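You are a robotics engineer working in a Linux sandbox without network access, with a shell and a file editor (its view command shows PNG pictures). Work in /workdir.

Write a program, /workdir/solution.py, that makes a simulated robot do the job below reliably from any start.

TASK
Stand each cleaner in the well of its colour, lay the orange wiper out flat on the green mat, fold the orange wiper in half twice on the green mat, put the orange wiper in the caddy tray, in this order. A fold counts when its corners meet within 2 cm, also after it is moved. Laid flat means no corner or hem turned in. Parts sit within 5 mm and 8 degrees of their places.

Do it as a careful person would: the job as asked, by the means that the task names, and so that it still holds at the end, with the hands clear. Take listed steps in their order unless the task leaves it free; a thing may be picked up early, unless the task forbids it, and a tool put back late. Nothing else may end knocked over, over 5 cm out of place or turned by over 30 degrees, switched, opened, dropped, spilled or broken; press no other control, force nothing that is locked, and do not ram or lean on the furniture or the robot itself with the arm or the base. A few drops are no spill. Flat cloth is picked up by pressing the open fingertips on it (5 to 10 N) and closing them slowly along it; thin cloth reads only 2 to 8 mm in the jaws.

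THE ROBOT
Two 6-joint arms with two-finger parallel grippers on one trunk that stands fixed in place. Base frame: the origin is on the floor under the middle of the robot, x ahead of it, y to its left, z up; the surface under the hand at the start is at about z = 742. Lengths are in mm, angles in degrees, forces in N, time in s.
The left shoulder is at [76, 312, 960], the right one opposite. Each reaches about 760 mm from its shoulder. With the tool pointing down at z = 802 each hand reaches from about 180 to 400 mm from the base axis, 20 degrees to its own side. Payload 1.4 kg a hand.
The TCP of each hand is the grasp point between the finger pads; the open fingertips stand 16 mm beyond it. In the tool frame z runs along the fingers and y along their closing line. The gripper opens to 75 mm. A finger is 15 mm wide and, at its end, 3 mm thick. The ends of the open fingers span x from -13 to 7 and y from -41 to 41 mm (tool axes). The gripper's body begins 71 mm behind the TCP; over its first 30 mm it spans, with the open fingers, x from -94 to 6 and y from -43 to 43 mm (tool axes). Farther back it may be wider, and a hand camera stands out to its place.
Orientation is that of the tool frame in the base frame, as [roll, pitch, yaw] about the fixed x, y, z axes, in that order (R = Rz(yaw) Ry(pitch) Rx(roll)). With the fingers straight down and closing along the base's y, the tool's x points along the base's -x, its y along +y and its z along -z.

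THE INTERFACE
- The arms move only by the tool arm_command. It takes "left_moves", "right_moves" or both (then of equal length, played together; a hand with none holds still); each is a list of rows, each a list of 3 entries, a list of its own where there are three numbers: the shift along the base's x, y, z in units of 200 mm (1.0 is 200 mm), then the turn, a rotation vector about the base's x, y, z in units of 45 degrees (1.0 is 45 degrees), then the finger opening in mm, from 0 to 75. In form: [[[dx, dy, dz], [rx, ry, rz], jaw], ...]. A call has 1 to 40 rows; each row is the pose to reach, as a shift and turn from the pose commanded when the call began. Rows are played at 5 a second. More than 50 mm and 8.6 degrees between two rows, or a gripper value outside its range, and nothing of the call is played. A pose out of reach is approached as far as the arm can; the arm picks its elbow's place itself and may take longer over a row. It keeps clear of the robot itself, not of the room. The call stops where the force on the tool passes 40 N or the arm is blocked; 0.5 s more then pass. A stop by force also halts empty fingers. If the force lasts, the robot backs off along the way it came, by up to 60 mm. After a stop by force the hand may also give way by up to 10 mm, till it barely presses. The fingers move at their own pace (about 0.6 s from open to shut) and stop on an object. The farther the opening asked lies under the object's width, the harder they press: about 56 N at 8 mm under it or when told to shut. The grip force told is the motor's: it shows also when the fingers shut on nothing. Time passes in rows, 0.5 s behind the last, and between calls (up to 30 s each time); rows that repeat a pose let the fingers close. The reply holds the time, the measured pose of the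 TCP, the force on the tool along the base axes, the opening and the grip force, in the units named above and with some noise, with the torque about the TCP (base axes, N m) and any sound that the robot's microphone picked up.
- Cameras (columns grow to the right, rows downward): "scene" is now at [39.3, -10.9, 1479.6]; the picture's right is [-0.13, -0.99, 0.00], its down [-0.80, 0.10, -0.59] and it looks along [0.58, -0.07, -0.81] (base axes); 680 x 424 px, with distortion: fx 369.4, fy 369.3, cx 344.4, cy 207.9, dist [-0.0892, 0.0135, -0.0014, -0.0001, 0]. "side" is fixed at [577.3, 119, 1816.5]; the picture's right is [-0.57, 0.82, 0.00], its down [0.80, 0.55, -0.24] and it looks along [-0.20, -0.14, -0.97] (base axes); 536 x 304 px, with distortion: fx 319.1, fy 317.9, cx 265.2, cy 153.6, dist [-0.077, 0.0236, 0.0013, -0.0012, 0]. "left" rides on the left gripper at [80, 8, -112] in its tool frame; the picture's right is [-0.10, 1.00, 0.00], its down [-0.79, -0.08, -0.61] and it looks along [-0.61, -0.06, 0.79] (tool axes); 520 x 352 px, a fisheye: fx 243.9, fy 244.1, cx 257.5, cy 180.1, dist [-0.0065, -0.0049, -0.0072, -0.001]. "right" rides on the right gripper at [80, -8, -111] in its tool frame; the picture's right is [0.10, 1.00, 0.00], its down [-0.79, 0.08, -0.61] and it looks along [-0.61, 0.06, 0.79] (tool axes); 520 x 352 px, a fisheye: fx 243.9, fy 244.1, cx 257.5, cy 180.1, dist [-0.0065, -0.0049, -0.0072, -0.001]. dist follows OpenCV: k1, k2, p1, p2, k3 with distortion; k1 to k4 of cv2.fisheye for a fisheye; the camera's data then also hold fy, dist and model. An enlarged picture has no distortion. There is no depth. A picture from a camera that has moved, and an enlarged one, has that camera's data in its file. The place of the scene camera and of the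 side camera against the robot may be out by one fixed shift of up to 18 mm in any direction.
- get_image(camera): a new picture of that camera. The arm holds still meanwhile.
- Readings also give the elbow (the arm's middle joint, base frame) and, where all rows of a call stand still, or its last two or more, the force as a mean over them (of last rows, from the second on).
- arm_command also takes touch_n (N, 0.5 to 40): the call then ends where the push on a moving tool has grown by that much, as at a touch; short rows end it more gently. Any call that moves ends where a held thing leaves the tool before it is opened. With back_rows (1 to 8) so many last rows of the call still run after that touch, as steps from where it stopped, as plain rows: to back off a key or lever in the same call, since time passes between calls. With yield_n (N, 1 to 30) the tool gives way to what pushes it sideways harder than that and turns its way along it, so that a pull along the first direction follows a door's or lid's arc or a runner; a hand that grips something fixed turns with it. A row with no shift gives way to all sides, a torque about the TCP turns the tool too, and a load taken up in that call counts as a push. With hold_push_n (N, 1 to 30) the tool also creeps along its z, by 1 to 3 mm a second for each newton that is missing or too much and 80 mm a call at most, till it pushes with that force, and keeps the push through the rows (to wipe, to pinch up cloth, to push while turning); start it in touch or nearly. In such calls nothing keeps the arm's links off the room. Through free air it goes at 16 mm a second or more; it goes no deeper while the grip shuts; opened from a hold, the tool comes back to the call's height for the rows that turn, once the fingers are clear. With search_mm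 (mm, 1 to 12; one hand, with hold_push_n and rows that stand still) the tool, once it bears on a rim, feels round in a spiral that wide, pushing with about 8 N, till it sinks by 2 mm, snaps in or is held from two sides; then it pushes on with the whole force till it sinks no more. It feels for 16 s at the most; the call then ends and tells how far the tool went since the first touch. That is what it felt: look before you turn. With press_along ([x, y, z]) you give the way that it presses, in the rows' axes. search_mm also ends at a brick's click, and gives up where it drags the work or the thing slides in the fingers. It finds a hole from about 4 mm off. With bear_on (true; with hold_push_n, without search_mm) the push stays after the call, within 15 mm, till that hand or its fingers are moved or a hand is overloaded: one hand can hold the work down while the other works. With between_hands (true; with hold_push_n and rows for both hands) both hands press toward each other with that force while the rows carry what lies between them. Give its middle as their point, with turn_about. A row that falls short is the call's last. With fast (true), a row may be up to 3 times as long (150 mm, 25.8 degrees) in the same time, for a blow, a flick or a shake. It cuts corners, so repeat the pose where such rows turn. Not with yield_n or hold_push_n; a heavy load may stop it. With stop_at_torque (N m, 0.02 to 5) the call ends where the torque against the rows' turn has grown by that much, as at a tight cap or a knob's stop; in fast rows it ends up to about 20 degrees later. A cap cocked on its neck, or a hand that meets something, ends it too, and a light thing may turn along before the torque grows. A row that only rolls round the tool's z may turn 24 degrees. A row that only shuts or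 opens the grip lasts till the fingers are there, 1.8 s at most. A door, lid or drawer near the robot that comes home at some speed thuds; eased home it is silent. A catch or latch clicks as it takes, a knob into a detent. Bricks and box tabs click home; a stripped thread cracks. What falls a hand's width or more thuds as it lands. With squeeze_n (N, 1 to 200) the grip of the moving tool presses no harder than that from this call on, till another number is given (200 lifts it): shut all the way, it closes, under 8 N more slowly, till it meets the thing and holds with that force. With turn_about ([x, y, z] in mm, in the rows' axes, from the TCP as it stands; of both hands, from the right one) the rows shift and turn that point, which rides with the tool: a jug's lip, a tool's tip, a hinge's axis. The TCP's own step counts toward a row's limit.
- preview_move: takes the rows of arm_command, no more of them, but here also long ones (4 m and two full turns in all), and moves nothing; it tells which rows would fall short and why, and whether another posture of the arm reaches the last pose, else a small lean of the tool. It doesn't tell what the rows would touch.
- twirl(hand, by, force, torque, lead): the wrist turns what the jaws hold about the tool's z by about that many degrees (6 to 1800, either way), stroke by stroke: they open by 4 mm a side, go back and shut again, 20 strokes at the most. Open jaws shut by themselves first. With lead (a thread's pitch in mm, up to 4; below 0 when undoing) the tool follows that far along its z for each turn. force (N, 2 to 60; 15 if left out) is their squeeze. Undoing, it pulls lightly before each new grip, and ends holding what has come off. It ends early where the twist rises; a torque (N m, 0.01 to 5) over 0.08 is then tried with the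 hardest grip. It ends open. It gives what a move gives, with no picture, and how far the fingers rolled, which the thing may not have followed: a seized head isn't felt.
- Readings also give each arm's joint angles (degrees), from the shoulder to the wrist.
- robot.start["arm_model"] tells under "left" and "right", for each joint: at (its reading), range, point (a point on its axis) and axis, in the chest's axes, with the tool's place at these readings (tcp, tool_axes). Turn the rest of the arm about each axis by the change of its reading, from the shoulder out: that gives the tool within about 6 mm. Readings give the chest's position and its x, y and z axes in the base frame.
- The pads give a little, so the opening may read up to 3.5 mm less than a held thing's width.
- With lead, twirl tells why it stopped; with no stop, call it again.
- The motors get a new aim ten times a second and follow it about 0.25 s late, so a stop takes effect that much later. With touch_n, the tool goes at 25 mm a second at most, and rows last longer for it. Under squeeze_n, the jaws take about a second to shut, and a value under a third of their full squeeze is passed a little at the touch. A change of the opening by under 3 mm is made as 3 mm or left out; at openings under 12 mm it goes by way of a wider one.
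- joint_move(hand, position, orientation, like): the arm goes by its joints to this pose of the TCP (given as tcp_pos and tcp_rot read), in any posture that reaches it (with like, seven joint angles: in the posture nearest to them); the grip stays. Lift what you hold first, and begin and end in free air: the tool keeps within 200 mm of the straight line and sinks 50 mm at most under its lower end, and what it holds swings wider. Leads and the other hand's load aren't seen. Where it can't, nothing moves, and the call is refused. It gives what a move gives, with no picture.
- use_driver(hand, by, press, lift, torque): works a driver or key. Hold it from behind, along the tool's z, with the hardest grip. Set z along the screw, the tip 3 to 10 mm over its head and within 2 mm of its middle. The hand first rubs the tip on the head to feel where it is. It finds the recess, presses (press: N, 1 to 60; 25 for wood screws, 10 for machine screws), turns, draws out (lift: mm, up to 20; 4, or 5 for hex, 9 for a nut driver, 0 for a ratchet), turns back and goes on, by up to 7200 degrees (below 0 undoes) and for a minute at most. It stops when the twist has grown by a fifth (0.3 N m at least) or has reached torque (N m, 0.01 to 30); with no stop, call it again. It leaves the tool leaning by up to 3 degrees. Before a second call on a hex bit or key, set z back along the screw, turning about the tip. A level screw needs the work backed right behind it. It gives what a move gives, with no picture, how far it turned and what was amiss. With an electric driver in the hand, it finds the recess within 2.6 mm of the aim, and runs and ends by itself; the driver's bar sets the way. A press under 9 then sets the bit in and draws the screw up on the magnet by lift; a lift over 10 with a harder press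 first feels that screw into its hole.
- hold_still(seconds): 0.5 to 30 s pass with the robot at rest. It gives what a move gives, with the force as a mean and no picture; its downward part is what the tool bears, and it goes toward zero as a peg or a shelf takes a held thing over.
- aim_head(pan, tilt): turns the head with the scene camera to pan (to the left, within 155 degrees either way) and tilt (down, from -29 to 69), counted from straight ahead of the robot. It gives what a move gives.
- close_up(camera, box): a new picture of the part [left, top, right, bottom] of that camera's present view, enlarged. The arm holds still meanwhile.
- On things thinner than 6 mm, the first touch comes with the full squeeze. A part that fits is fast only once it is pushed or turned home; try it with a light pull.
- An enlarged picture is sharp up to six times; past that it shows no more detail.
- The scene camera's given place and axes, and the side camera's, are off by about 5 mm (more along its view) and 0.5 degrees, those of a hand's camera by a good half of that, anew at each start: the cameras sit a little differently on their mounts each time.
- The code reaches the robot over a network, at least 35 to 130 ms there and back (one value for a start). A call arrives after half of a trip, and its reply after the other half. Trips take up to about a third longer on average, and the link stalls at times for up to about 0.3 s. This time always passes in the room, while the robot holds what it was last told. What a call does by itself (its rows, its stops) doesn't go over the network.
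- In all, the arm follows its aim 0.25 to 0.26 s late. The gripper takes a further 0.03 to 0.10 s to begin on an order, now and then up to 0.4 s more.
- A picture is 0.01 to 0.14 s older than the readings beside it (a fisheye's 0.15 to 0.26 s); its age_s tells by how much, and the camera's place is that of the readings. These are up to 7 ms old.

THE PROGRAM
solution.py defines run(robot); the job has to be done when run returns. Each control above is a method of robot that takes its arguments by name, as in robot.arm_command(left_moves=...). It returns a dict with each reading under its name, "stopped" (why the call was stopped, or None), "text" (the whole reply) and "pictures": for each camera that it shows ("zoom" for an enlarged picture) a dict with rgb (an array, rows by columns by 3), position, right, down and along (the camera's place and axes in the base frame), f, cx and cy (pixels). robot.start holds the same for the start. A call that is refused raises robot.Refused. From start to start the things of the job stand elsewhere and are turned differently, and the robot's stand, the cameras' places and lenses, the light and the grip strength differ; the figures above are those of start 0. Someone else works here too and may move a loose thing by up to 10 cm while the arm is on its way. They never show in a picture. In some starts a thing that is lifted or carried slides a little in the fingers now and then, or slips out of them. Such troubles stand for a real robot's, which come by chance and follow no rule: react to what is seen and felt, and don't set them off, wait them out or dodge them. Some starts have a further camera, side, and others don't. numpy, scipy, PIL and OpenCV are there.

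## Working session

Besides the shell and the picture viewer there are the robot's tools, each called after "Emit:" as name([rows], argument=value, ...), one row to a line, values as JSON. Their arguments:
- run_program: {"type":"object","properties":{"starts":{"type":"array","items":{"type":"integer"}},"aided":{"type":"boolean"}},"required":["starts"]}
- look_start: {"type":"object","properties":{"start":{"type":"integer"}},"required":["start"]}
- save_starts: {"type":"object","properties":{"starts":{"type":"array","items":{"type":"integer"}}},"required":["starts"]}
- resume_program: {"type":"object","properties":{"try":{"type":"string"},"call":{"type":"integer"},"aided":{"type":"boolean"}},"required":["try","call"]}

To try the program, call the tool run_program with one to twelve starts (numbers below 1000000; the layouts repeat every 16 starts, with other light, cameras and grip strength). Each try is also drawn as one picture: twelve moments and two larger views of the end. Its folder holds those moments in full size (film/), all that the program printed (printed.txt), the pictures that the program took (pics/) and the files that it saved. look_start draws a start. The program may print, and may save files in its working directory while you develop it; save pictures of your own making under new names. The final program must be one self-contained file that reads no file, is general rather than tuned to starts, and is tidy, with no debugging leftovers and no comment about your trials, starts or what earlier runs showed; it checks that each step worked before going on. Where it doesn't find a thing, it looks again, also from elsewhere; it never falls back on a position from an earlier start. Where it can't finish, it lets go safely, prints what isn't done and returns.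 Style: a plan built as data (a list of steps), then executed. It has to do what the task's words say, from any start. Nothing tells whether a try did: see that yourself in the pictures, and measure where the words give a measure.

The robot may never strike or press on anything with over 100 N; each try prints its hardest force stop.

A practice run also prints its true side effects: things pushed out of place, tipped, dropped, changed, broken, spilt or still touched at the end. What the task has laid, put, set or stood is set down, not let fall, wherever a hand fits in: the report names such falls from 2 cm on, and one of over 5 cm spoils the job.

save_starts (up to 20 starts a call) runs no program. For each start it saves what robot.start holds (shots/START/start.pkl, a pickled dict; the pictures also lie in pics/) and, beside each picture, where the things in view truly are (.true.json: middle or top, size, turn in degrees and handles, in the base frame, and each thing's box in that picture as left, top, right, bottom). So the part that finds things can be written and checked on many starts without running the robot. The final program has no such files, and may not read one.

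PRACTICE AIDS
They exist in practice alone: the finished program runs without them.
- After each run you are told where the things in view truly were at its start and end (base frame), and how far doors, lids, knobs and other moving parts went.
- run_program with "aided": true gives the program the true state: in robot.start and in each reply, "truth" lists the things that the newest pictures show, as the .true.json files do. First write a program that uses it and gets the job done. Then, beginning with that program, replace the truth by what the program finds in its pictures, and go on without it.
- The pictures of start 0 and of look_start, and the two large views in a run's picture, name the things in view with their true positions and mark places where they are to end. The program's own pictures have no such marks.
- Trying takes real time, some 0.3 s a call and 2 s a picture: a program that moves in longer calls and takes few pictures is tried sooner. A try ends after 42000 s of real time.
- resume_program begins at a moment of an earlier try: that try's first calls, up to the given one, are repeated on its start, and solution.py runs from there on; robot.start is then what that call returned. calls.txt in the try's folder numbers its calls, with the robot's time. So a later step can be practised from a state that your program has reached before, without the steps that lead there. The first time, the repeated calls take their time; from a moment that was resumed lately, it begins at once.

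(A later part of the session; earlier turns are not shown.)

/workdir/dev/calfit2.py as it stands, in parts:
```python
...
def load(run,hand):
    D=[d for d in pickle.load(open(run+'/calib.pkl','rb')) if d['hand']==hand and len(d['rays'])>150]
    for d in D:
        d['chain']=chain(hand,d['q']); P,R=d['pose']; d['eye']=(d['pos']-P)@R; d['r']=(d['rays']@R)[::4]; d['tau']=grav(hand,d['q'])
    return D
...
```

Emit:
run_program(starts=[0,1,2,3,4,5,6,7,8,9,11,14], aided=true)

```text
start 0: the program ran to its end; ended at 400 s after 195 calls; force stops 0; side effects: none; picture: runs/013_start0/film.png
truly, at the start (base frame, mm): contact cleaner can middle [615.0, 213.0, 802.0], turned 18.0 degrees; alcohol bottle middle [652.0, 84.0, 790.0], turned 108.0 degrees; swab tube middle [548.0, 140.0, 785.0], turned -62.0 degrees; grease pen middle [538.0, 192.0, 795.0], turned -80.0 degrees; orange wiper middle [439.0, -210.0, 762.0], its own corners [[526.0, -153.0, 743.0], [497.0, -240.0, 743.0], [386.0, -220.0, 743.0], [422.0, -128.0, 752.0]], 26% lying open; green mat top [410.0, -145.0, 742.0], turned 90.0 degrees; caddy tray top [344.0, 180.0, 744.0], turned 90.0 degrees; blue lead middle [344.0, 483.0, 743.0]; black lead middle [344.0, 381.0, 743.0]; brown lead middle [344.0, 585.0, 743.0]; blue plug middle [472.0, 459.0, 746.0], turned -90.0 degrees; blue plug middle [472.0, 507.0, 746.0], turned -90.0 degrees; black plug middle [472.0, 405.0, 746.0], turned -90.0 degrees; brown plug middle [472.0, 561.0, 746.0], turned -90.0 degrees; black plug middle [472.0, 357.0, 746.0], turned -90.0 degrees; brown plug middle [472.0, 609.0, 746.0], turned -90.0 degrees
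truly, at the end (base frame, mm): contact cleaner can middle [615.0, 213.0, 802.0], turned 18.0 degrees; alcohol bottle middle [652.0, 84.0, 790.0], turned 108.0 degrees; swab tube middle [548.0, 140.0, 785.0], turned -62.0 degrees; grease pen middle [538.0, 192.0, 795.0], turned -80.0 degrees; orange wiper middle [479.0, -150.0, 748.0], its own corners [[333.0, -34.0, 743.0], [579.0, 7.0, 746.0], [578.0, -273.0, 764.0], [405.0, -302.0, 743.0]], 72% lying open; green mat top [410.0, -145.0, 742.0], turned 90.0 degrees; caddy tray top [344.0, 180.0, 744.0], turned 90.0 degrees; blue lead middle [344.0, 483.0, 743.0]; brown lead middle [344.0, 585.0, 743.0]; black lead middle [344.0, 381.0, 743.0]; blue work t-shirt middle [424.0, -666.0, 786.0], its own corners (two of the hem, then the upper outer ends) [[523.0, -709.0, 742.0], [490.0, -690.0, 741.0], [521.0, -626.0, 770.0], [520.0, -640.0, 744.0]], the middle of its top edge [365.0, -645.0, 819.0], 12% lying open; blue plug middle [472.0, 507.0, 746.0], turned -90.0 degrees; blue plug middle [472.0, 459.0, 746.0], turned -90.0 degrees; brown plug middle [472.0, 561.0, 746.0], turned -90.0 degrees; black plug middle [472.0, 405.0, 746.0], turned -90.0 degrees; brown plug middle [472.0, 609.0, 746.0], turned -90.0 degrees

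start 1: the program ran to its end; ended at 373 s after 169 calls; force stops 0; side effects: none; picture: runs/013_start1/film.png
truly, at the start (base frame, mm): contact cleaner can middle [619.0, -45.0, 802.0], turned 47.0 degrees; alcohol bottle middle [634.0, 82.0, 790.0], turned 151.0 degrees; swab tube middle [627.0, -135.0, 785.0], turned 178.0 degrees; grease pen middle [486.0, 128.0, 795.0], turned -60.0 degrees; orange wiper middle [339.0, -208.0, 759.0], its own corners [[448.0, -200.0, 746.0], [380.0, -253.0, 743.0], [254.0, -195.0, 745.0], [343.0, -118.0, 757.0]], 27% lying open; green mat top [360.0, -245.0, 742.0], turned 90.0 degrees; caddy tray top [294.0, 80.0, 744.0], turned 90.0 degrees; blue lead middle [294.0, 383.0, 743.0]; brown lead middle [294.0, 485.0, 743.0]; blue plug middle [422.0, 407.0, 746.0], turned -90.0 degrees; brown plug middle [422.0, 461.0, 746.0], turned -90.0 degrees; black lead middle [294.0, 281.0, 743.0]; blue plug middle [422.0, 359.0, 746.0], turned -90.0 degrees; brown plug middle [422.0, 509.0, 746.0], turned -90.0 degrees; black plug middle [422.0, 305.0, 746.0], turned -90.0 degrees; black plug middle [422.0, 257.0, 746.0], turned -90.0 degrees
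truly, at the end (base frame, mm): contact cleaner can middle [619.0, -45.0, 802.0], turned 47.0 degrees; alcohol bottle middle [634.0, 82.0, 790.0], turned 151.0 degrees; swab tube middle [627.0, -135.0, 785.0], turned 178.0 degrees; grease pen middle [486.0, 128.0, 795.0], turned -60.0 degrees; orange wiper middle [327.0, -241.0, 748.0], its own corners [[463.0, -103.0, 749.0], [456.0, -338.0, 744.0], [210.0, -383.0, 752.0], [198.0, -114.0, 753.0]], 78% lying open; green mat top [360.0, -245.0, 742.0], turned 90.0 degrees; caddy tray top [294.0, 80.0, 744.0], turned 90.0 degrees; brown lead middle [294.0, 485.0, 743.0]; blue lead middle [294.0, 383.0, 743.0]; brown plug middle [422.0, 509.0, 746.0], turned -90.0 degrees; brown plug middle [422.0, 461.0, 746.0], turned -90.0 degrees; blue plug middle [422.0, 407.0, 746.0], turned -90.0 degrees; blue plug middle [422.0, 359.0, 746.0], turned -90.0 degrees; black lead middle [294.0, 281.0, 743.0]; black plug middle [422.0, 305.0, 746.0], turned -90.0 degrees; blue work t-shirt middle [374.0, -766.0, 786.0], its own corners (two of the hem, then the upper outer ends) [[472.0, -809.0, 742.0], [440.0, -790.0, 741.0], [470.0, -726.0, 770.0], [470.0, -741.0, 744.0]], the middle of its top edge [315.0, -745.0, 819.0], 12% lying open

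start 2: the program ran to its end; ended at 381 s after 168 calls; force stops 0; side effects: none; picture: runs/013_start2/film.png
truly, at the start (base frame, mm): contact cleaner can middle [621.0, 71.0, 802.0], turned 49.0 degrees; alcohol bottle middle [662.0, -186.0, 790.0], turned -121.0 degrees; swab tube middle [610.0, -21.0, 785.0], turned -82.0 degrees; grease pen middle [540.0, 108.0, 795.0], turned -113.0 degrees; orange wiper middle [430.0, -224.0, 759.0], its own corners [[546.0, -219.0, 745.0], [480.0, -278.0, 743.0], [341.0, -205.0, 744.0], [394.0, -110.0, 752.0]], 30% lying open; green mat top [410.0, -245.0, 742.0], turned 90.0 degrees; caddy tray top [344.0, 80.0, 744.0], turned 90.0 degrees; blue lead middle [344.0, 383.0, 743.0]; brown lead middle [344.0, 485.0, 743.0]; black lead middle [344.0, 281.0, 743.0]; blue plug middle [472.0, 407.0, 746.0], turned -90.0 degrees; brown plug middle [472.0, 461.0, 746.0], turned -90.0 degrees; blue plug middle [472.0, 359.0, 746.0], turned -90.0 degrees; brown plug middle [472.0, 509.0, 746.0], turned -90.0 degrees; black plug middle [472.0, 305.0, 746.0], turned -90.0 degrees; black plug middle [472.0, 257.0, 746.0], turned -90.0 degrees
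truly, at the end (base frame, mm): contact cleaner can middle [621.0, 71.0, 802.0], turned 49.0 degrees; alcohol bottle middle [662.0, -186.0, 790.0], turned -121.0 degrees; swab tube middle [610.0, -21.0, 785.0], turned -82.0 degrees; grease pen middle [540.0, 108.0, 795.0], turned -113.0 degrees; orange wiper middle [386.0, -246.0, 745.0], its own corners [[242.0, -112.0, 757.0], [504.0, -110.0, 747.0], [518.0, -395.0, 748.0], [289.0, -369.0, 752.0]], 89% lying open; green mat top [410.0, -245.0, 742.0], turned 90.0 degrees; caddy tray top [344.0, 80.0, 744.0], turned 90.0 degrees; brown lead middle [344.0, 485.0, 743.0]; blue lead middle [344.0, 383.0, 743.0]; brown plug middle [472.0, 461.0, 746.0], turned -90.0 degrees; brown plug middle [472.0, 509.0, 746.0], turned -90.0 degrees; blue plug middle [472.0, 407.0, 746.0], turned -90.0 degrees; black lead middle [344.0, 281.0, 743.0]; blue plug middle [472.0, 359.0, 746.0], turned -90.0 degrees; black plug middle [472.0, 305.0, 746.0], turned -90.0 degrees; blue work t-shirt middle [424.0, -766.0, 786.0], its own corners (two of the hem, then the upper outer ends) [[522.0, -809.0, 742.0], [490.0, -790.0, 741.0], [520.0, -726.0, 770.0], [520.0, -741.0, 744.0]], the middle of its top edge [365.0, -745.0, 819.0], 12% lying open

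start 3: the program ran to its end; ended at 405 s after 188 calls; force stops 0; side effects: none; picture: runs/013_start3/film.png
truly, at the start (base frame, mm): contact cleaner can middle [503.0, 42.0, 802.0], turned 78.0 degrees; alcohol bottle middle [603.0, 73.0, 790.0], turned 135.0 degrees; swab tube middle [517.0, 159.0, 785.0], turned -176.0 degrees; grease pen middle [502.0, 112.0, 795.0], turned -76.0 degrees; orange wiper middle [415.0, -214.0, 759.0], its own corners [[509.0, -150.0, 743.0], [477.0, -241.0, 743.0], [357.0, -245.0, 743.0], [383.0, -133.0, 766.0]], 29% lying open; green mat top [360.0, -195.0, 742.0], turned 90.0 degrees; caddy tray top [294.0, 130.0, 744.0], turned 90.0 degrees; blue lead middle [294.0, 433.0, 743.0]; brown lead middle [294.0, 535.0, 743.0]; black lead middle [294.0, 331.0, 743.0]; blue plug middle [422.0, 457.0, 746.0], turned -90.0 degrees; blue plug middle [422.0, 409.0, 746.0], turned -90.0 degrees; brown plug middle [422.0, 511.0, 746.0], turned -90.0 degrees; black plug middle [422.0, 355.0, 746.0], turned -90.0 degrees; brown plug middle [422.0, 559.0, 746.0], turned -90.0 degrees; black plug middle [422.0, 307.0, 746.0], turned -90.0 degrees
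truly, at the end (base frame, mm): contact cleaner can middle [503.0, 42.0, 802.0], turned 78.0 degrees; alcohol bottle middle [603.0, 73.0, 790.0], turned 135.0 degrees; swab tube middle [517.0, 159.0, 785.0], turned -176.0 degrees; grease pen middle [502.0, 112.0, 795.0], turned -76.0 degrees; orange wiper middle [422.0, -200.0, 748.0], its own corners [[533.0, -46.0, 761.0], [307.0, -70.0, 743.0], [308.0, -341.0, 743.0], [477.0, -316.0, 747.0]], 76% lying open; green mat top [360.0, -195.0, 742.0], turned 90.0 degrees; caddy tray top [294.0, 130.0, 744.0], turned 90.0 degrees; brown lead middle [294.0, 535.0, 743.0]; blue lead middle [294.0, 433.0, 743.0]; brown plug middle [422.0, 511.0, 746.0], turned -90.0 degrees; blue plug middle [422.0, 457.0, 746.0], turned -90.0 degrees; brown plug middle [422.0, 559.0, 746.0], turned -90.0 degrees; blue plug middle [422.0, 409.0, 746.0], turned -90.0 degrees; black lead middle [294.0, 331.0, 743.0]; black plug middle [422.0, 355.0, 746.0], turned -90.0 degrees; blue work t-shirt middle [374.0, -716.0, 786.0], its own corners (two of the hem, then the upper outer ends) [[472.0, -759.0, 742.0], [440.0, -740.0, 741.0], [470.0, -676.0, 770.0], [470.0, -691.0, 744.0]], the middle of its top edge [315.0, -695.0, 819.0], 12% lying open

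start 4: the program ran to its end; ended at 387 s after 174 calls; force stops 0; side effects: none; picture: runs/013_start4/film.png
truly, at the start (base frame, mm): contact cleaner can middle [597.0, 49.0, 802.0], turned 171.0 degrees; alcohol bottle middle [563.0, 124.0, 790.0], turned -55.0 degrees; swab tube middle [652.0, 206.0, 785.0], turned 133.0 degrees; grease pen middle [546.0, 229.0, 795.0], turned -71.0 degrees; orange wiper middle [374.0, -259.0, 764.0], its own corners [[440.0, -171.0, 743.0], [433.0, -275.0, 743.0], [349.0, -303.0, 743.0], [384.0, -199.0, 774.0]], 25% lying open; green mat top [360.0, -195.0, 742.0], turned 90.0 degrees; caddy tray top [294.0, 130.0, 744.0], turned 90.0 degrees; blue lead middle [294.0, 433.0, 743.0]; brown lead middle [294.0, 535.0, 743.0]; black lead middle [294.0, 331.0, 743.0]; blue plug middle [422.0, 457.0, 746.0], turned -90.0 degrees; blue plug middle [422.0, 409.0, 746.0], turned -90.0 degrees; brown plug middle [422.0, 511.0, 746.0], turned -90.0 degrees; black plug middle [422.0, 355.0, 746.0], turned -90.0 degrees; brown plug middle [422.0, 559.0, 746.0], turned -90.0 degrees; black plug middle [422.0, 307.0, 746.0], turned -90.0 degrees
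truly, at the end (base frame, mm): contact cleaner can middle [597.0, 49.0, 802.0], turned 171.0 degrees; alcohol bottle middle [563.0, 124.0, 790.0], turned -55.0 degrees; swab tube middle [652.0, 206.0, 785.0], turned 133.0 degrees; grease pen middle [546.0, 229.0, 795.0], turned -71.0 degrees; orange wiper middle [310.0, -165.0, 749.0], its own corners [[182.0, -87.0, 747.0], [338.0, 10.0, 758.0], [477.0, -236.0, 744.0], [238.0, -295.0, 747.0]], 69% lying open; green mat top [360.0, -195.0, 742.0], turned 90.0 degrees; caddy tray top [294.0, 130.0, 744.0], turned 90.0 degrees; brown lead middle [294.0, 535.0, 743.0]; blue lead middle [294.0, 433.0, 743.0]; brown plug middle [422.0, 511.0, 746.0], turned -90.0 degrees; blue plug middle [422.0, 457.0, 746.0], turned -90.0 degrees; brown plug middle [422.0, 559.0, 746.0], turned -90.0 degrees; blue plug middle [422.0, 409.0, 746.0], turned -90.0 degrees; black lead middle [294.0, 331.0, 743.0]; black plug middle [422.0, 355.0, 746.0], turned -90.0 degrees; blue work t-shirt middle [374.0, -716.0, 786.0], its own corners (two of the hem, then the upper outer ends) [[472.0, -759.0, 742.0], [440.0, -740.0, 741.0], [470.0, -676.0, 770.0], [470.0, -691.0, 744.0]], the middle of its top edge [315.0, -695.0, 819.0], 12% lying open

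start 5: the program ran to its end; ended at 409 s after 184 calls; force stops 2, the hardest at 49 N; side effects: none; picture: runs/013_start5/film.png
truly, at the start (base frame, mm): contact cleaner can middle [640.0, 18.0, 802.0], turned 154.0 degrees; alcohol bottle middle [683.0, 240.0, 790.0], turned -113.0 degrees; swab tube middle [545.0, 165.0, 785.0], turned 22.0 degrees; grease pen middle [657.0, 171.0, 795.0], turned -68.0 degrees; orange wiper middle [361.0, -152.0, 758.0], its own corners [[442.0, -71.0, 743.0], [426.0, -159.0, 743.0], [303.0, -197.0, 743.0], [318.0, -79.0, 757.0]], 27% lying open; green mat top [410.0, -145.0, 742.0], turned 90.0 degrees; caddy tray top [344.0, 180.0, 744.0], turned 90.0 degrees; blue lead middle [344.0, 483.0, 743.0]; black lead middle [344.0, 381.0, 743.0]; brown lead middle [344.0, 585.0, 743.0]; blue plug middle [472.0, 459.0, 746.0], turned -90.0 degrees; blue plug middle [472.0, 507.0, 746.0], turned -90.0 degrees; black plug middle [472.0, 405.0, 746.0], turned -90.0 degrees; brown plug middle [472.0, 561.0, 746.0], turned -90.0 degrees; black plug middle [472.0, 357.0, 746.0], turned -90.0 degrees; brown plug middle [472.0, 609.0, 746.0], turned -90.0 degrees
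truly, at the end (base frame, mm): contact cleaner can middle [640.0, 18.0, 802.0], turned 154.0 degrees; alcohol bottle middle [683.0, 240.0, 790.0], turned -113.0 degrees; swab tube middle [545.0, 165.0, 785.0], turned 22.0 degrees; grease pen middle [657.0, 171.0, 795.0], turned -68.0 degrees; orange wiper middle [435.0, -123.0, 746.0], its own corners [[300.0, 31.0, 751.0], [567.0, -20.0, 758.0], [570.0, -266.0, 744.0], [295.0, -240.0, 743.0]], 90% lying open; green mat top [410.0, -145.0, 742.0], turned 90.0 degrees; caddy tray top [344.0, 180.0, 744.0], turned 90.0 degrees; blue lead middle [344.0, 483.0, 743.0]; brown lead middle [344.0, 585.0, 743.0]; black lead middle [344.0, 381.0, 743.0]; blue plug middle [472.0, 507.0, 746.0], turned -90.0 degrees; blue plug middle [472.0, 459.0, 746.0], turned -90.0 degrees; blue work t-shirt middle [424.0, -666.0, 786.0], its own corners (two of the hem, then the upper outer ends) [[523.0, -709.0, 742.0], [490.0, -690.0, 741.0], [521.0, -626.0, 770.0], [520.0, -640.0, 744.0]], the middle of its top edge [365.0, -645.0, 819.0], 12% lying open; brown plug middle [472.0, 561.0, 746.0], turned -90.0 degrees; black plug middle [472.0, 405.0, 746.0], turned -90.0 degrees; brown plug middle [472.0, 609.0, 746.0], turned -90.0 degrees

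start 6: the program ran to its end; ended at 404 s after 210 calls; force stops 0; side effects: none; picture: runs/013_start6/film.png
truly, at the start (base frame, mm): contact cleaner can middle [587.0, 210.0, 802.0], turned 2.0 degrees; alcohol bottle middle [613.0, 108.0, 790.0], turned 24.0 degrees; swab tube middle [500.0, 161.0, 785.0], turned -124.0 degrees; grease pen middle [533.0, 257.0, 795.0], turned -84.0 degrees; orange wiper middle [363.0, -131.0, 758.0], its own corners [[467.0, -79.0, 747.0], [429.0, -154.0, 743.0], [305.0, -154.0, 743.0], [248.0, -85.0, 743.0]], 30% lying open; green mat top [360.0, -145.0, 742.0], turned 90.0 degrees; caddy tray top [294.0, 180.0, 744.0], turned 90.0 degrees; blue lead middle [294.0, 483.0, 743.0]; black lead middle [294.0, 381.0, 743.0]; brown lead middle [294.0, 585.0, 743.0]; blue plug middle [422.0, 459.0, 746.0], turned -90.0 degrees; blue plug middle [422.0, 507.0, 746.0], turned -90.0 degrees; black plug middle [422.0, 405.0, 746.0], turned -90.0 degrees; brown plug middle [422.0, 561.0, 746.0], turned -90.0 degrees; black plug middle [422.0, 357.0, 746.0], turned -90.0 degrees; brown plug middle [422.0, 609.0, 746.0], turned -90.0 degrees
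truly, at the end (base frame, mm): contact cleaner can middle [587.0, 210.0, 802.0], turned 2.0 degrees; alcohol bottle middle [613.0, 108.0, 790.0], turned 24.0 degrees; swab tube middle [500.0, 161.0, 785.0], turned -124.0 degrees; grease pen middle [533.0, 257.0, 795.0], turned -84.0 degrees; orange wiper middle [416.0, -144.0, 746.0], its own corners [[476.0, -248.0, 757.0], [503.0, -10.0, 745.0], [326.0, 0.0, 744.0], [306.0, -270.0, 757.0]], 74% lying open; green mat top [360.0, -145.0, 742.0], turned 90.0 degrees; caddy tray top [294.0, 180.0, 744.0], turned 90.0 degrees; blue lead middle [294.0, 483.0, 743.0]; brown lead middle [294.0, 585.0, 743.0]; blue plug middle [422.0, 507.0, 746.0], turned -90.0 degrees; black lead middle [294.0, 381.0, 743.0]; blue plug middle [422.0, 459.0, 746.0], turned -90.0 degrees; blue work t-shirt middle [374.0, -666.0, 786.0], its own corners (two of the hem, then the upper outer ends) [[472.0, -709.0, 742.0], [440.0, -690.0, 741.0], [470.0, -626.0, 770.0], [470.0, -641.0, 744.0]], the middle of its top edge [315.0, -645.0, 819.0], 12% lying open; brown plug middle [422.0, 561.0, 746.0], turned -90.0 degrees; black plug middle [422.0, 405.0, 746.0], turned -90.0 degrees; brown plug middle [422.0, 609.0, 746.0], turned -90.0 degrees

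start 7: the program ran to its end; ended at 382 s after 176 calls; force stops 0; side effects: none; picture: runs/013_start7/film.png
truly, at the start (base frame, mm): contact cleaner can middle [645.0, 67.0, 802.0], turned -102.0 degrees; alcohol bottle middle [666.0, 193.0, 790.0], turned 33.0 degrees; swab tube middle [633.0, 260.0, 785.0], turned -95.0 degrees; grease pen middle [547.0, 226.0, 795.0], turned -104.0 degrees; orange wiper middle [417.0, -176.0, 760.0], its own corners [[520.0, -158.0, 743.0], [464.0, -223.0, 743.0], [378.0, -210.0, 743.0], [403.0, -65.0, 752.0]], 25% lying open; green mat top [410.0, -145.0, 742.0], turned 90.0 degrees; caddy tray top [344.0, 180.0, 744.0], turned 90.0 degrees; blue lead middle [344.0, 483.0, 743.0]; black lead middle [344.0, 381.0, 743.0]; brown lead middle [344.0, 585.0, 743.0]; blue plug middle [472.0, 459.0, 746.0], turned -90.0 degrees; blue plug middle [472.0, 507.0, 746.0], turned -90.0 degrees; black plug middle [472.0, 405.0, 746.0], turned -90.0 degrees; brown plug middle [472.0, 561.0, 746.0], turned -90.0 degrees; black plug middle [472.0, 357.0, 746.0], turned -90.0 degrees; brown plug middle [472.0, 609.0, 746.0], turned -90.0 degrees
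truly, at the end (base frame, mm): contact cleaner can middle [645.0, 67.0, 802.0], turned -102.0 degrees; alcohol bottle middle [666.0, 193.0, 790.0], turned 33.0 degrees; swab tube middle [633.0, 260.0, 785.0], turned -95.0 degrees; grease pen middle [547.0, 226.0, 795.0], turned -104.0 degrees; orange wiper middle [433.0, -147.0, 746.0], its own corners [[307.0, -289.0, 756.0], [310.0, -2.0, 743.0], [543.0, 1.0, 743.0], [534.0, -269.0, 748.0]], 84% lying open; green mat top [410.0, -145.0, 742.0], turned 90.0 degrees; caddy tray top [344.0, 180.0, 744.0], turned 90.0 degrees; blue lead middle [344.0, 483.0, 743.0]; brown lead middle [344.0, 585.0, 743.0]; black lead middle [344.0, 381.0, 743.0]; blue plug middle [472.0, 507.0, 746.0], turned -90.0 degrees; blue plug middle [472.0, 459.0, 746.0], turned -90.0 degrees; blue work t-shirt middle [424.0, -666.0, 786.0], its own corners (two of the hem, then the upper outer ends) [[522.0, -709.0, 742.0], [490.0, -690.0, 741.0], [520.0, -626.0, 770.0], [520.0, -641.0, 744.0]], the middle of its top edge [365.0, -645.0, 819.0], 12% lying open; brown plug middle [472.0, 561.0, 746.0], turned -90.0 degrees; black plug middle [472.0, 405.0, 746.0], turned -90.0 degrees; brown plug middle [472.0, 609.0, 746.0], turned -90.0 degrees

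start 8: the program ran to its end; ended at 401 s after 190 calls; force stops 0; side effects: none; picture: runs/013_start8/film.png
truly, at the start (base frame, mm): contact cleaner can middle [688.0, 130.0, 802.0], turned 134.0 degrees; alcohol bottle middle [607.0, 212.0, 790.0], turned -26.0 degrees; swab tube middle [502.0, 162.0, 785.0], turned -116.0 degrees; grease pen middle [617.0, 310.0, 795.0], turned -88.0 degrees; orange wiper middle [334.0, -63.0, 764.0], its own corners [[382.0, 26.0, 750.0], [389.0, -71.0, 743.0], [308.0, -124.0, 743.0], [319.0, 15.0, 789.0]], 21% lying open; green mat top [360.0, -95.0, 742.0], turned 90.0 degrees; caddy tray top [294.0, 230.0, 744.0], turned 90.0 degrees; cleaning caddy middle [325.0, 230.0, 759.0], turned -90.0 degrees; black plug middle [422.0, 407.0, 746.0], turned -90.0 degrees; black lead middle [294.0, 431.0, 743.0]; black plug middle [422.0, 455.0, 746.0], turned -90.0 degrees; blue plug middle [422.0, 509.0, 746.0], turned -90.0 degrees; blue lead middle [294.0, 533.0, 743.0]; blue plug middle [422.0, 557.0, 746.0], turned -90.0 degrees; brown plug middle [422.0, 611.0, 746.0], turned -90.0 degrees; brown lead middle [294.0, 635.0, 743.0]
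truly, at the end (base frame, mm): contact cleaner can middle [688.0, 130.0, 802.0], turned 134.0 degrees; alcohol bottle middle [607.0, 212.0, 790.0], turned -26.0 degrees; swab tube middle [502.0, 162.0, 785.0], turned -116.0 degrees; grease pen middle [617.0, 310.0, 795.0], turned -88.0 degrees; orange wiper middle [401.0, -97.0, 747.0], its own corners [[499.0, -235.0, 747.0], [514.0, 24.0, 747.0], [314.0, 67.0, 743.0], [249.0, -212.0, 743.0]], 76% lying open; green mat top [360.0, -95.0, 742.0], turned 90.0 degrees; caddy tray top [294.0, 230.0, 744.0], turned 90.0 degrees; blue work t-shirt middle [374.0, -616.0, 786.0], its own corners (two of the hem, then the upper outer ends) [[472.0, -659.0, 742.0], [440.0, -640.0, 741.0], [471.0, -576.0, 770.0], [470.0, -590.0, 744.0]], the middle of its top edge [315.0, -595.0, 819.0], 12% lying open; blue lead middle [294.0, 533.0, 743.0]; black lead middle [294.0, 431.0, 743.0]; blue plug middle [422.0, 509.0, 746.0], turned -90.0 degrees; black plug middle [422.0, 455.0, 746.0], turned -90.0 degrees; blue plug middle [422.0, 557.0, 746.0], turned -90.0 degrees; black plug middle [422.0, 407.0, 746.0], turned -90.0 degrees; brown lead middle [294.0, 635.0, 743.0]; brown plug middle [422.0, 611.0, 746.0], turned -90.0 degrees

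start 9: the program ran to its end; ended at 384 s after 178 calls; force stops 0; side effects: none; picture: runs/013_start9/film.png
truly, at the start (base frame, mm): contact cleaner can middle [624.0, 85.0, 802.0], turned 12.0 degrees; alcohol bottle middle [555.0, 56.0, 790.0], turned 8.0 degrees; swab tube middle [574.0, 169.0, 785.0], turned -34.0 degrees; grease pen middle [667.0, 160.0, 795.0], turned -120.0 degrees; orange wiper middle [423.0, -177.0, 762.0], its own corners [[484.0, -103.0, 751.0], [480.0, -197.0, 743.0], [365.0, -209.0, 743.0], [421.0, -99.0, 752.0]], 22% lying open; green mat top [410.0, -195.0, 742.0], turned 90.0 degrees; caddy tray top [344.0, 130.0, 744.0], turned 90.0 degrees; blue lead middle [344.0, 433.0, 743.0]; brown lead middle [344.0, 535.0, 743.0]; black lead middle [344.0, 331.0, 743.0]; blue plug middle [472.0, 457.0, 746.0], turned -90.0 degrees; blue plug middle [472.0, 409.0, 746.0], turned -90.0 degrees; brown plug middle [472.0, 511.0, 746.0], turned -90.0 degrees; black plug middle [472.0, 355.0, 746.0], turned -90.0 degrees; brown plug middle [472.0, 559.0, 746.0], turned -90.0 degrees; black plug middle [472.0, 307.0, 746.0], turned -90.0 degrees
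truly, at the end (base frame, mm): contact cleaner can middle [624.0, 85.0, 802.0], turned 12.0 degrees; alcohol bottle middle [555.0, 56.0, 790.0], turned 8.0 degrees; swab tube middle [574.0, 169.0, 785.0], turned -34.0 degrees; grease pen middle [667.0, 160.0, 795.0], turned -120.0 degrees; orange wiper middle [353.0, -183.0, 745.0], its own corners [[280.0, -51.0, 745.0], [456.0, -21.0, 743.0], [512.0, -306.0, 743.0], [281.0, -316.0, 757.0]], 81% lying open; green mat top [410.0, -195.0, 742.0], turned 90.0 degrees; caddy tray top [344.0, 130.0, 744.0], turned 90.0 degrees; brown lead middle [344.0, 535.0, 743.0]; blue lead middle [344.0, 433.0, 743.0]; brown plug middle [472.0, 511.0, 746.0], turned -90.0 degrees; brown plug middle [472.0, 559.0, 746.0], turned -90.0 degrees; blue plug middle [472.0, 457.0, 746.0], turned -90.0 degrees; blue plug middle [472.0, 409.0, 746.0], turned -90.0 degrees; black lead middle [344.0, 331.0, 743.0]; black plug middle [472.0, 355.0, 746.0], turned -90.0 degrees; blue work t-shirt middle [424.0, -716.0, 786.0], its own corners (two of the hem, then the upper outer ends) [[522.0, -759.0, 742.0], [490.0, -740.0, 741.0], [520.0, -676.0, 770.0], [520.0, -691.0, 744.0]], the middle of its top edge [365.0, -695.0, 819.0], 12% lying open

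start 11: the program ran to its end; ended at 398 s after 194 calls; force stops 0; side effects: none; picture: runs/013_start11/film.png
truly, at the start (base frame, mm): contact cleaner can middle [611.0, 264.0, 802.0], turned -97.0 degrees; alcohol bottle middle [505.0, 226.0, 790.0], turned -3.0 degrees; swab tube middle [613.0, 140.0, 785.0], turned 56.0 degrees; grease pen middle [596.0, 347.0, 795.0], turned -112.0 degrees; orange wiper middle [417.0, -51.0, 760.0], its own corners [[508.0, -3.0, 756.0], [471.0, -87.0, 743.0], [354.0, -55.0, 743.0], [382.0, 34.0, 744.0]], 23% lying open; green mat top [360.0, -45.0, 742.0], turned 90.0 degrees; caddy tray top [294.0, 280.0, 744.0], turned 90.0 degrees; black lead middle [294.0, 481.0, 743.0]; blue lead middle [294.0, 583.0, 743.0]; brown lead middle [294.0, 685.0, 743.0]; black plug middle [422.0, 505.0, 746.0], turned -90.0 degrees; blue plug middle [422.0, 559.0, 746.0], turned -90.0 degrees; black plug middle [422.0, 457.0, 746.0], turned -90.0 degrees; blue plug middle [422.0, 607.0, 746.0], turned -90.0 degrees; brown plug middle [422.0, 661.0, 746.0], turned -90.0 degrees; cleaning caddy middle [325.0, 280.0, 759.0], turned -90.0 degrees
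truly, at the end (base frame, mm): contact cleaner can middle [611.0, 264.0, 802.0], turned -97.0 degrees; alcohol bottle middle [505.0, 226.0, 790.0], turned -3.0 degrees; swab tube middle [613.0, 140.0, 785.0], turned 56.0 degrees; grease pen middle [596.0, 347.0, 795.0], turned -112.0 degrees; orange wiper middle [361.0, -46.0, 744.0], its own corners [[503.0, 103.0, 747.0], [218.0, 82.0, 743.0], [214.0, -194.0, 749.0], [504.0, -177.0, 758.0]], 97% lying open; green mat top [360.0, -45.0, 742.0], turned 90.0 degrees; caddy tray top [294.0, 280.0, 744.0], turned 90.0 degrees; blue work t-shirt middle [374.0, -566.0, 786.0], its own corners (two of the hem, then the upper outer ends) [[472.0, -609.0, 742.0], [440.0, -590.0, 741.0], [470.0, -526.0, 770.0], [470.0, -541.0, 744.0]], the middle of its top edge [315.0, -545.0, 819.0], 12% lying open; black lead middle [294.0, 481.0, 743.0]; blue lead middle [294.0, 583.0, 743.0]; black plug middle [422.0, 505.0, 746.0], turned -90.0 degrees; black plug middle [422.0, 457.0, 746.0], turned -90.0 degrees; blue plug middle [422.0, 559.0, 746.0], turned -90.0 degrees; blue plug middle [422.0, 607.0, 746.0], turned -90.0 degrees; brown lead middle [294.0, 685.0, 743.0]; brown plug middle [422.0, 661.0, 746.0], turned -90.0 degrees

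start 14: the program ran to its end; ended at 376 s after 171 calls; force stops 0; side effects: none; picture: runs/013_start14/film.png
truly, at the start (base frame, mm): contact cleaner can middle [682.0, 131.0, 802.0], turned 47.0 degrees; alcohol bottle middle [740.0, 215.0, 790.0], turned 22.0 degrees; swab tube middle [551.0, 196.0, 785.0], turned 41.0 degrees; grease pen middle [540.0, 322.0, 795.0], turned -89.0 degrees; orange wiper middle [376.0, -100.0, 767.0], its own corners [[460.0, -80.0, 743.0], [405.0, -141.0, 743.0], [326.0, -117.0, 778.0], [401.0, -23.0, 752.0]], 18% lying open; green mat top [410.0, -95.0, 742.0], turned 90.0 degrees; caddy tray top [344.0, 230.0, 744.0], turned 90.0 degrees; cleaning caddy middle [375.0, 230.0, 759.0], turned -90.0 degrees; black lead middle [344.0, 431.0, 743.0]; black plug middle [472.0, 407.0, 746.0], turned -90.0 degrees; black plug middle [472.0, 455.0, 746.0], turned -90.0 degrees; blue plug middle [472.0, 509.0, 746.0], turned -90.0 degrees; blue lead middle [344.0, 533.0, 743.0]; blue plug middle [472.0, 557.0, 746.0], turned -90.0 degrees
truly, at the end (base frame, mm): contact cleaner can middle [682.0, 131.0, 802.0], turned 47.0 degrees; alcohol bottle middle [740.0, 215.0, 790.0], turned 22.0 degrees; swab tube middle [551.0, 196.0, 785.0], turned 41.0 degrees; grease pen middle [540.0, 322.0, 795.0], turned -89.0 degrees; orange wiper middle [397.0, -108.0, 744.0], its own corners [[257.0, 42.0, 744.0], [549.0, 23.0, 743.0], [532.0, -262.0, 746.0], [250.0, -240.0, 743.0]], 97% lying open; green mat top [410.0, -95.0, 742.0], turned 90.0 degrees; caddy tray top [344.0, 230.0, 744.0], turned 90.0 degrees; blue lead middle [344.0, 533.0, 743.0]; black lead middle [344.0, 431.0, 743.0]; blue work t-shirt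 middle [424.0, -616.0, 786.0], its own corners (two of the hem, then the upper outer ends) [[522.0, -659.0, 742.0], [490.0, -640.0, 741.0], [520.0, -576.0, 770.0], [520.0, -591.0, 744.0]], the middle of its top edge [365.0, -595.0, 819.0], 12% lying open; brown lead middle [344.0, 635.0, 743.0]; blue plug middle [472.0, 509.0, 746.0], turned -90.0 degrees; black plug middle [472.0, 455.0, 746.0], turned -90.0 degrees; blue plug middle [472.0, 557.0, 746.0], turned -90.0 degrees; black plug middle [472.0, 407.0, 746.0], turned -90.0 degrees; brown plug middle [472.0, 611.0, 746.0], turned -90.0 degrees
```

```bash
cd /workdir; grep -E "TROUBLE|MISS|CRASH" runs/013*/dev.log | cut -c1-170; cat > dev/trials.py <<'E'
import pickle,glob,sys,numpy as np
np.set_printoptions(precision=0,suppress=True,linewidth=220)
rows=[]
for f in sorted(glob.glob(f'runs/{sys.argv[1]}_start*/trials.pkl'),key=lambda x:int(x.split('start')[1].split('/')[0])):
    for t in pickle.load(open(f,'rb')):
        rows.append((t['G'],t['R'],t['flip'],f.split('start')[1].split('/')[0],t))
for G,R,F,s,t in sorted(rows,key=lambda r:r[:3]):
    if not G: continue
    c1,c2,ids=t['c1'],t['c2'],t['ids']; oth=[i for i in range(4) if i not in ids]
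    print(f"G{G}R{R}F{F} s{s:>2}/{t['step']:<2} way{t['way']:+.0f} sh{t['share']:.2f}->{t['open']:.2f} gap{t['gap']:.0f} w{t['ws']}",'rel',*[(c1[i]-t['tips'][k])*[t['way'],1-2*k,1] for k,i in enumerate(ids)],'end',*[(c2[i]-t['tips'][k]*[1,1,0])*[t['way'],1-2*k,1] for k,i in enumerate(ids)],'far',*[np.round([(c2[i,0]-t['tips'][0][0])*-t['way'],c2[i,2]]) for i in oth])
E
python dev/trials.py 013
```

```text
runs/013_start0/dev.log:[162 t332] MISS ['left']
runs/013_start0/dev.log:[173 t354] MISS ['left']
runs/013_start11/dev.log:[112 t228] MISS []
runs/013_start11/dev.log:[121 t245] MISS ['left']
runs/013_start4/dev.log:[106 t218] MISS ['left']
runs/013_start5/dev.log:[130 t282] MISS ['left']
runs/013_start7/dev.log:[134 t290] MISS ['right']
runs/013_start8/dev.log:[116 t239] MISS ['right']
runs/013_start8/dev.log:[142 t296] MISS ['right']
runs/013_start8/dev.log:[151 t314] MISS ['right']
runs/013_start9/dev.log:[47 t94] MISS ['right']
runs/013_start9/dev.log:[57 t126] MISS ['right']
runs/013_start9/dev.log:[66 t152] MISS ['right']
runs/013_start9/dev.log:[77 t174] MISS ['right']
runs/013_start9/dev.log:[88 t197] MISS ['right']
runs/013_start9/dev.log:[97 t219] MISS ['right']
runs/013_start9/dev.log:[107 t242] MISS ['right']
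G1R1F1 s 6/10 way+1 sh0.94->0.74 gap234 w[2.2, 2.2] rel [ 3. 11. -9.] [-13. -13.   8.] end [5. 4. 3.] [-23.  -5.  15.] far [172.   2.] [192.  15.]
G1R1F1 s 9/11 way-1 sh0.87->0.81 gap234 w[1.9, 1.9] rel [-13.  15. -19.] [ 4. 17. -4.] end [-10.  20.   3.] [-12.  12.  15.] far [186.   1.] [242.   1.]
G1R1F1 s14/5  way+1 sh0.97->0.26 gap222 w[2.6, 0.0] rel [-6. -0. -6.] [-185. -214.  -14.] end [31. -1.  1.] [-185. -216.   11.] far [203.   1.] [157.   2.]
G1R2F0 s 1/9  way-1 sh0.79->0.78 gap235 w[1.8, 2.5] rel [20.  4.  4.] [15. 23. 10.] end [26. 11. 11.] [15. 27. 10.] far [239.   7.] [232.   2.]
G1R2F0 s 6/5  way+1 sh0.83->0.89 gap239 w[1.9, 2.2] rel [ 3. 20. 12.] [17. 11. 10.] end [15. 23.  9.] [23. 12.  1.] far [258.  14.] [203.   2.]
G1R2F0 s 7/9  way+1 sh0.87->0.84 gap252 w[1.9, 2.7] rel [ 5. 18. -9.] [-14.  -6.  -2.] end [-9. 22.  1.] [-18.   0.   6.] far [245.  14.] [242.   1.]
G1R2F1 s 3/7  way+1 sh0.86->0.66 gap224 w[2.3, 1.5] rel [-35.  -1.  12.] [-0.  6.  7.] end [-40.   6.  14.] [-12.   5.  21.] far [166.  26.] [207.   3.]
G1R3F0 s 5/10 way+1 sh0.87->0.90 gap238 w[5.0, 2.2] rel [-3.  0. 10.] [ 5. 15. -1.] end [19. -3. 16.] [19. 10.  2.] far [248.   9.] [253.   1.]
G2R1F1 s 5/5  way-1 sh0.91->0.81 gap234 w[6.5, 2.5] rel [13. -4. -0.] [-10.   1.  -2.] end [-4. -0. 22.] [-4. 25. 13.] far [212.  13.] [205.  24.]
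G2R2F0 s 5/6  way+1 sh0.79->0.93 gap227 w[2.2, 1.4] rel [3. 1. 2.] [-27. -15.  -5.] end [5. 9. 1.] [-20.  -4.  25.] far [272.   1.] [289.   1.]
G2R2F0 s 8/4  way+1 sh0.98->0.87 gap241 w[2.3, 1.9] rel [13. -2. -2.] [ 4.  0. 15.] end [15.  0.  1.] [ 8.  9. 24.] far [234.   1.] [245.  15.]
G2R2F1 s 0/7  way-1 sh0.98->0.88 gap273 w[1.4, 1.8] rel [-7. -2.  6.] [-9. -0.  8.] end [-3. -5. 19.] [-11.   4.   7.] far [241.   2.] [216.   9.]
G2R2F1 s 6/6  way+1 sh0.88->0.66 gap214 w[2.2, 1.9] rel [-7. 43. -9.] [-4. -1. 16.] end [-19.  43.   3.] [-11.   9.  17.] far [210.   1.] [138.  13.]
G2R3F1 s 0/10 way+1 sh0.79->0.72 gap260 w[2.2, 2.5] rel [18.  7. 24.] [24. -8. 16.] end [31. 22.  4.] [32. -1. 22.] far [215.   1.] [143.   1.]
G2R3F1 s 1/6  way-1 sh0.91->0.83 gap249 w[8.5, 1.8] rel [-3.  3. 15.] [-12.   3.  -3.] end [ 4. 23. 34.] [ -9. -11.   3.] far [223.   1.] [229.   7.]
G2R3F1 s 8/10 way+1 sh0.88->0.70 gap242 w[1.9, 2.3] rel [ 0. -2.  8.] [-9.  1. -5.] end [ 7. 19.  4.] [-2. 20.  4.] far [170.   9.] [166.   6.]
G2R3F1 s11/9  way+1 sh0.97->0.75 gap228 w[1.9, 2.2] rel [-9. 23. 12.] [-7.  1. -5.] end [14. 16. 12.] [ 1. 21.  2.] far [249.   7.] [163.  13.]
G3R1F0 s 1/5  way+1 sh0.86->0.93 gap271 w[1.1, 2.0] rel [ 2. -3.  6.] [-0.  8.  6.] end [16. 10. 12.] [12.  5.  8.] far [235.  12.] [254.   1.]
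G3R1F0 s14/4  way+1 sh0.85->0.99 gap285 w[1.6, 1.3] rel [-5. 10.  6.] [-2.  4. -5.] end [15.  5.  4.] [11.  4.  3.] far [281.   1.] [267.  21.]
G3R1F1 s 2/8  way+1 sh0.97->0.98 gap283 w[1.7, 1.7] rel [  4. -14.  18.] [-6. -6.  0.] end [ 37. -13.   1.] [40.  5.  7.] far [243.   7.] [236.   8.]
G3R1F1 s 4/8  way-1 sh0.87->0.35 gap265 w[1.5, 0.0] rel [-0. 13.  5.] [-236. -340.   -0.] end [ 7. 10. 15.] [-235. -340.   23.] far [184.   2.] [249.   1.]
G3R1F1 s 6/3  way-1 sh0.83->0.98 gap260 w[1.9, 1.6] rel [ 4. 14. -2.] [ 1. 18. -4.] end [26. 13. 13.] [15. 17. 12.] far [282.   1.] [250.  11.]
G3R1F1 s 8/7  way-1 sh0.84->1.00 gap245 w[1.5, 2.3] rel [ -6. -13.  11.] [ 6.  7. -3.] end [24. 37.  4.] [30. 11. 14.] far [258.  10.] [265.   1.]
G3R2F0 s 7/6  way-1 sh0.95->0.91 gap275 w[1.9, 3.2] rel [-0.  0. -7.] [-19.   6.   4.] end [4. 4. 1.] [-5.  4.  1.] far [254.  12.] [237.   1.]
G3R2F0 s11/11 way-1 sh0.89->0.97 gap252 w[1.6, 2.2] rel [0. 3. 1.] [ 1. 18.  4.] end [10.  3.  1.] [14. 18.  7.] far [275.   5.] [276.  16.]
G3R3F1 s 6/8  way-1 sh0.86->0.89 gap267 w[1.6, 1.9] rel [ -5. -14.   4.] [ 1. 18. -8.] end [ 13. -14.  14.] [ 3. 18. 14.] far [253.  10.] [257.   1.]
G3R3F1 s 7/4  way-1 sh0.96->0.99 gap273 w[1.6, 2.2] rel [1. 5. 6.] [-19.  13.  -8.] end [15.  6.  1.] [-2. 13. 15.] far [282.   8.] [284.   1.]
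G3R3F1 s 8/3  way-1 sh0.73->0.99 gap265 w[1.9, 2.7] rel [ 3.  8. -1.] [ 6.  7. -4.] end [14. 17.  1.] [21.  6. 16.] far [256.   7.] [278.   1.]
G3R3F1 s 8/5  way+1 sh0.85->0.91 gap269 w[2.7, 1.5] rel [-2.  0. -4.] [-7.  8. 11.] end [12. 10. 11.] [13. 10.  1.] far [277.   1.] [234.  17.]
G3R3F1 s14/9  way-1 sh0.91->0.97 gap270 w[1.6, 1.8] rel [ 2.  1. -3.] [ 4. -0. 16.] end [15.  5.  2.] [27. 10.  1.] far [277.   1.] [260.   4.]
G4R1F0 s 1/7  way+1 sh0.82->0.97 gap239 w[2.3, 1.8] rel [-3. 17. 12.] [3. 4. 3.] end [26. 24.  7.] [ 8. 18.  8.] far [252.   6.] [270.  24.]
G4R1F0 s 2/7  way+1 sh0.88->0.98 gap214 w[1.5, 1.9] rel [ 7. 43.  9.] [-2.  6.  4.] end [14. 50.  5.] [ 8. 11.  2.] far [250.  16.] [273.   1.]
G4R1F0 s 6/9  way+1 sh0.88->0.96 gap267 w[2.2, 2.9] rel [-4.  3. 16.] [-0. -7. -2.] end [24.  6. 17.] [23. -3.  1.] far [244.  17.] [246.   1.]
G4R1F1 s 3/5  way-1 sh0.90->0.74 gap253 w[2.1, 2.3] rel [ 3. 21.  1.] [-3. -4.  5.] end [-11.  26.   1.] [-33.  -7.  10.] far [158.  13.] [253.   3.]
G4R1F1 s 3/8  way+1 sh0.67->0.78 gap238 w[2.7, 1.9] rel [-19.  -1.  31.] [ -4. -12.   8.] end [-1. -4. 27.] [-13.   9.  23.] far [186.   1.] [197.   1.]
G4R1F1 s 4/7  way-1 sh0.82->0.88 gap244 w[2.7, 2.3] rel [ 5. 17. 19.] [-1.  2. -7.] end [21. 15. 46.] [-6.  4. 18.] far [256.   4.] [234.   1.]
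G4R1F1 s 5/8  way+1 sh0.93->0.72 gap227 w[2.2, 1.8] rel [-3.  9. -3.] [ 0. -1. -3.] end [-12.  16.  10.] [-14.  15.  12.] far [178.   7.] [241.   1.]
G4R2F0 s 0/5  way+1 sh0.79->0.95 gap273 w[1.4, 1.8] rel [-4.  1.  4.] [ 16. -17.   7.] end [ 5.  3. 14.] [31. -8. 14.] far [271.  10.] [244.  11.]
G4R2F0 s 2/9  way-1 sh0.97->0.89 gap229 w[1.7, 2.5] rel [2. 4. 2.] [-1.  8.  9.] end [30. 11. 15.] [-15.  20.  10.] far [232.   5.] [246.   6.]
G4R2F0 s 3/6  way+1 sh0.72->0.88 gap234 w[2.1, 1.9] rel [-20.  12.  13.] [ 1. -1. 12.] end [ 3. 23. 13.] [16. 16.  3.] far [220.  13.] [246.   9.]
G4R2F0 s 7/5  way+1 sh0.97->0.95 gap255 w[2.2, 2.2] rel [ 5. -9.  7.] [-5. -1.  1.] end [21.  5. 14.] [5. 3. 1.] far [254.  13.] [270.   1.]
G4R2F1 s 1/8  way+1 sh0.97->0.80 gap239 w[1.8, 1.8] rel [ 1. 21. 12.] [ -8. -10.  20.] end [-11.  30.  28.] [-23. -21.  12.] far [195.   1.] [213.   5.]
G4R2F1 s 6/4  way-1 sh0.96->0.85 gap253 w[2.2, 1.9] rel [-3.  2. 18.] [-0. -8. -4.] end [ 0.  8. 26.] [-9.  9. 20.] far [257.   3.] [236.   1.]
G4R2F1 s 8/11 way+1 sh0.70->0.76 gap250 w[1.5, 1.5] rel [-1. -5.  9.] [-5.  2.  3.] end [14. -5.  5.] [-2. 18.  5.] far [186.   1.] [251.   1.]
G4R2F1 s11/4  way-1 sh0.89->0.97 gap240 w[2.4, 1.9] rel [-1.  1. 12.] [-4. -3.  7.] end [19. 17.  8.] [25. 18. 10.] far [247.   1.] [264.   1.]
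G4R2F1 s11/10 way+1 sh0.76->0.90 gap267 w[1.1, 1.6] rel [ 1. -9. 13.] [ 0. -3. 13.] end [ 21. -18.  15.] [17.  9. 13.] far [249.   1.] [255.   4.]
G4R3F0 s 0/6  way-1 sh0.94->0.99 gap229 w[1.8, 1.8] rel [ -4. -12.  11.] [ 2. 14. -2.] end [17. 36.  6.] [ 6. 18.  1.] far [265.  15.] [277.  11.]
G4R3F0 s 7/8  way-1 sh0.91->0.88 gap232 w[2.4, 1.9] rel [-4. -2. -5.] [-17.  -0.   5.] end [ 9. 41.  1.] [13.  9.  9.] far [242.   7.] [223.   1.]
G4R3F0 s11/5  way+1 sh0.96->0.95 gap251 w[1.9, 1.9] rel [ 1. -3.  5.] [ 1. -0. -3.] end [24. 12.  1.] [19. 12.  1.] far [257.   8.] [250.   1.]
G4R3F0 s11/8  way+1 sh0.96->0.98 gap256 w[1.9, 2.2] rel [-0. -3.  5.] [ 1. -0. -5.] end [19. 11.  1.] [22. 11.  1.] far [252.  11.] [268.   1.]
G4R3F1 s 3/9  way+1 sh0.77->0.76 gap263 w[2.5, 1.9] rel [ 3. -5.  2.] [-24. -11.  -1.] end [37. 16. 19.] [-26.  -8.   5.] far [189.   1.] [188.   1.]
```

```bash
cd /workdir; python dev/strip.py 013 1:12 0.34 0 1 2 6 7 8 11 14
```

```text
(no output)
```

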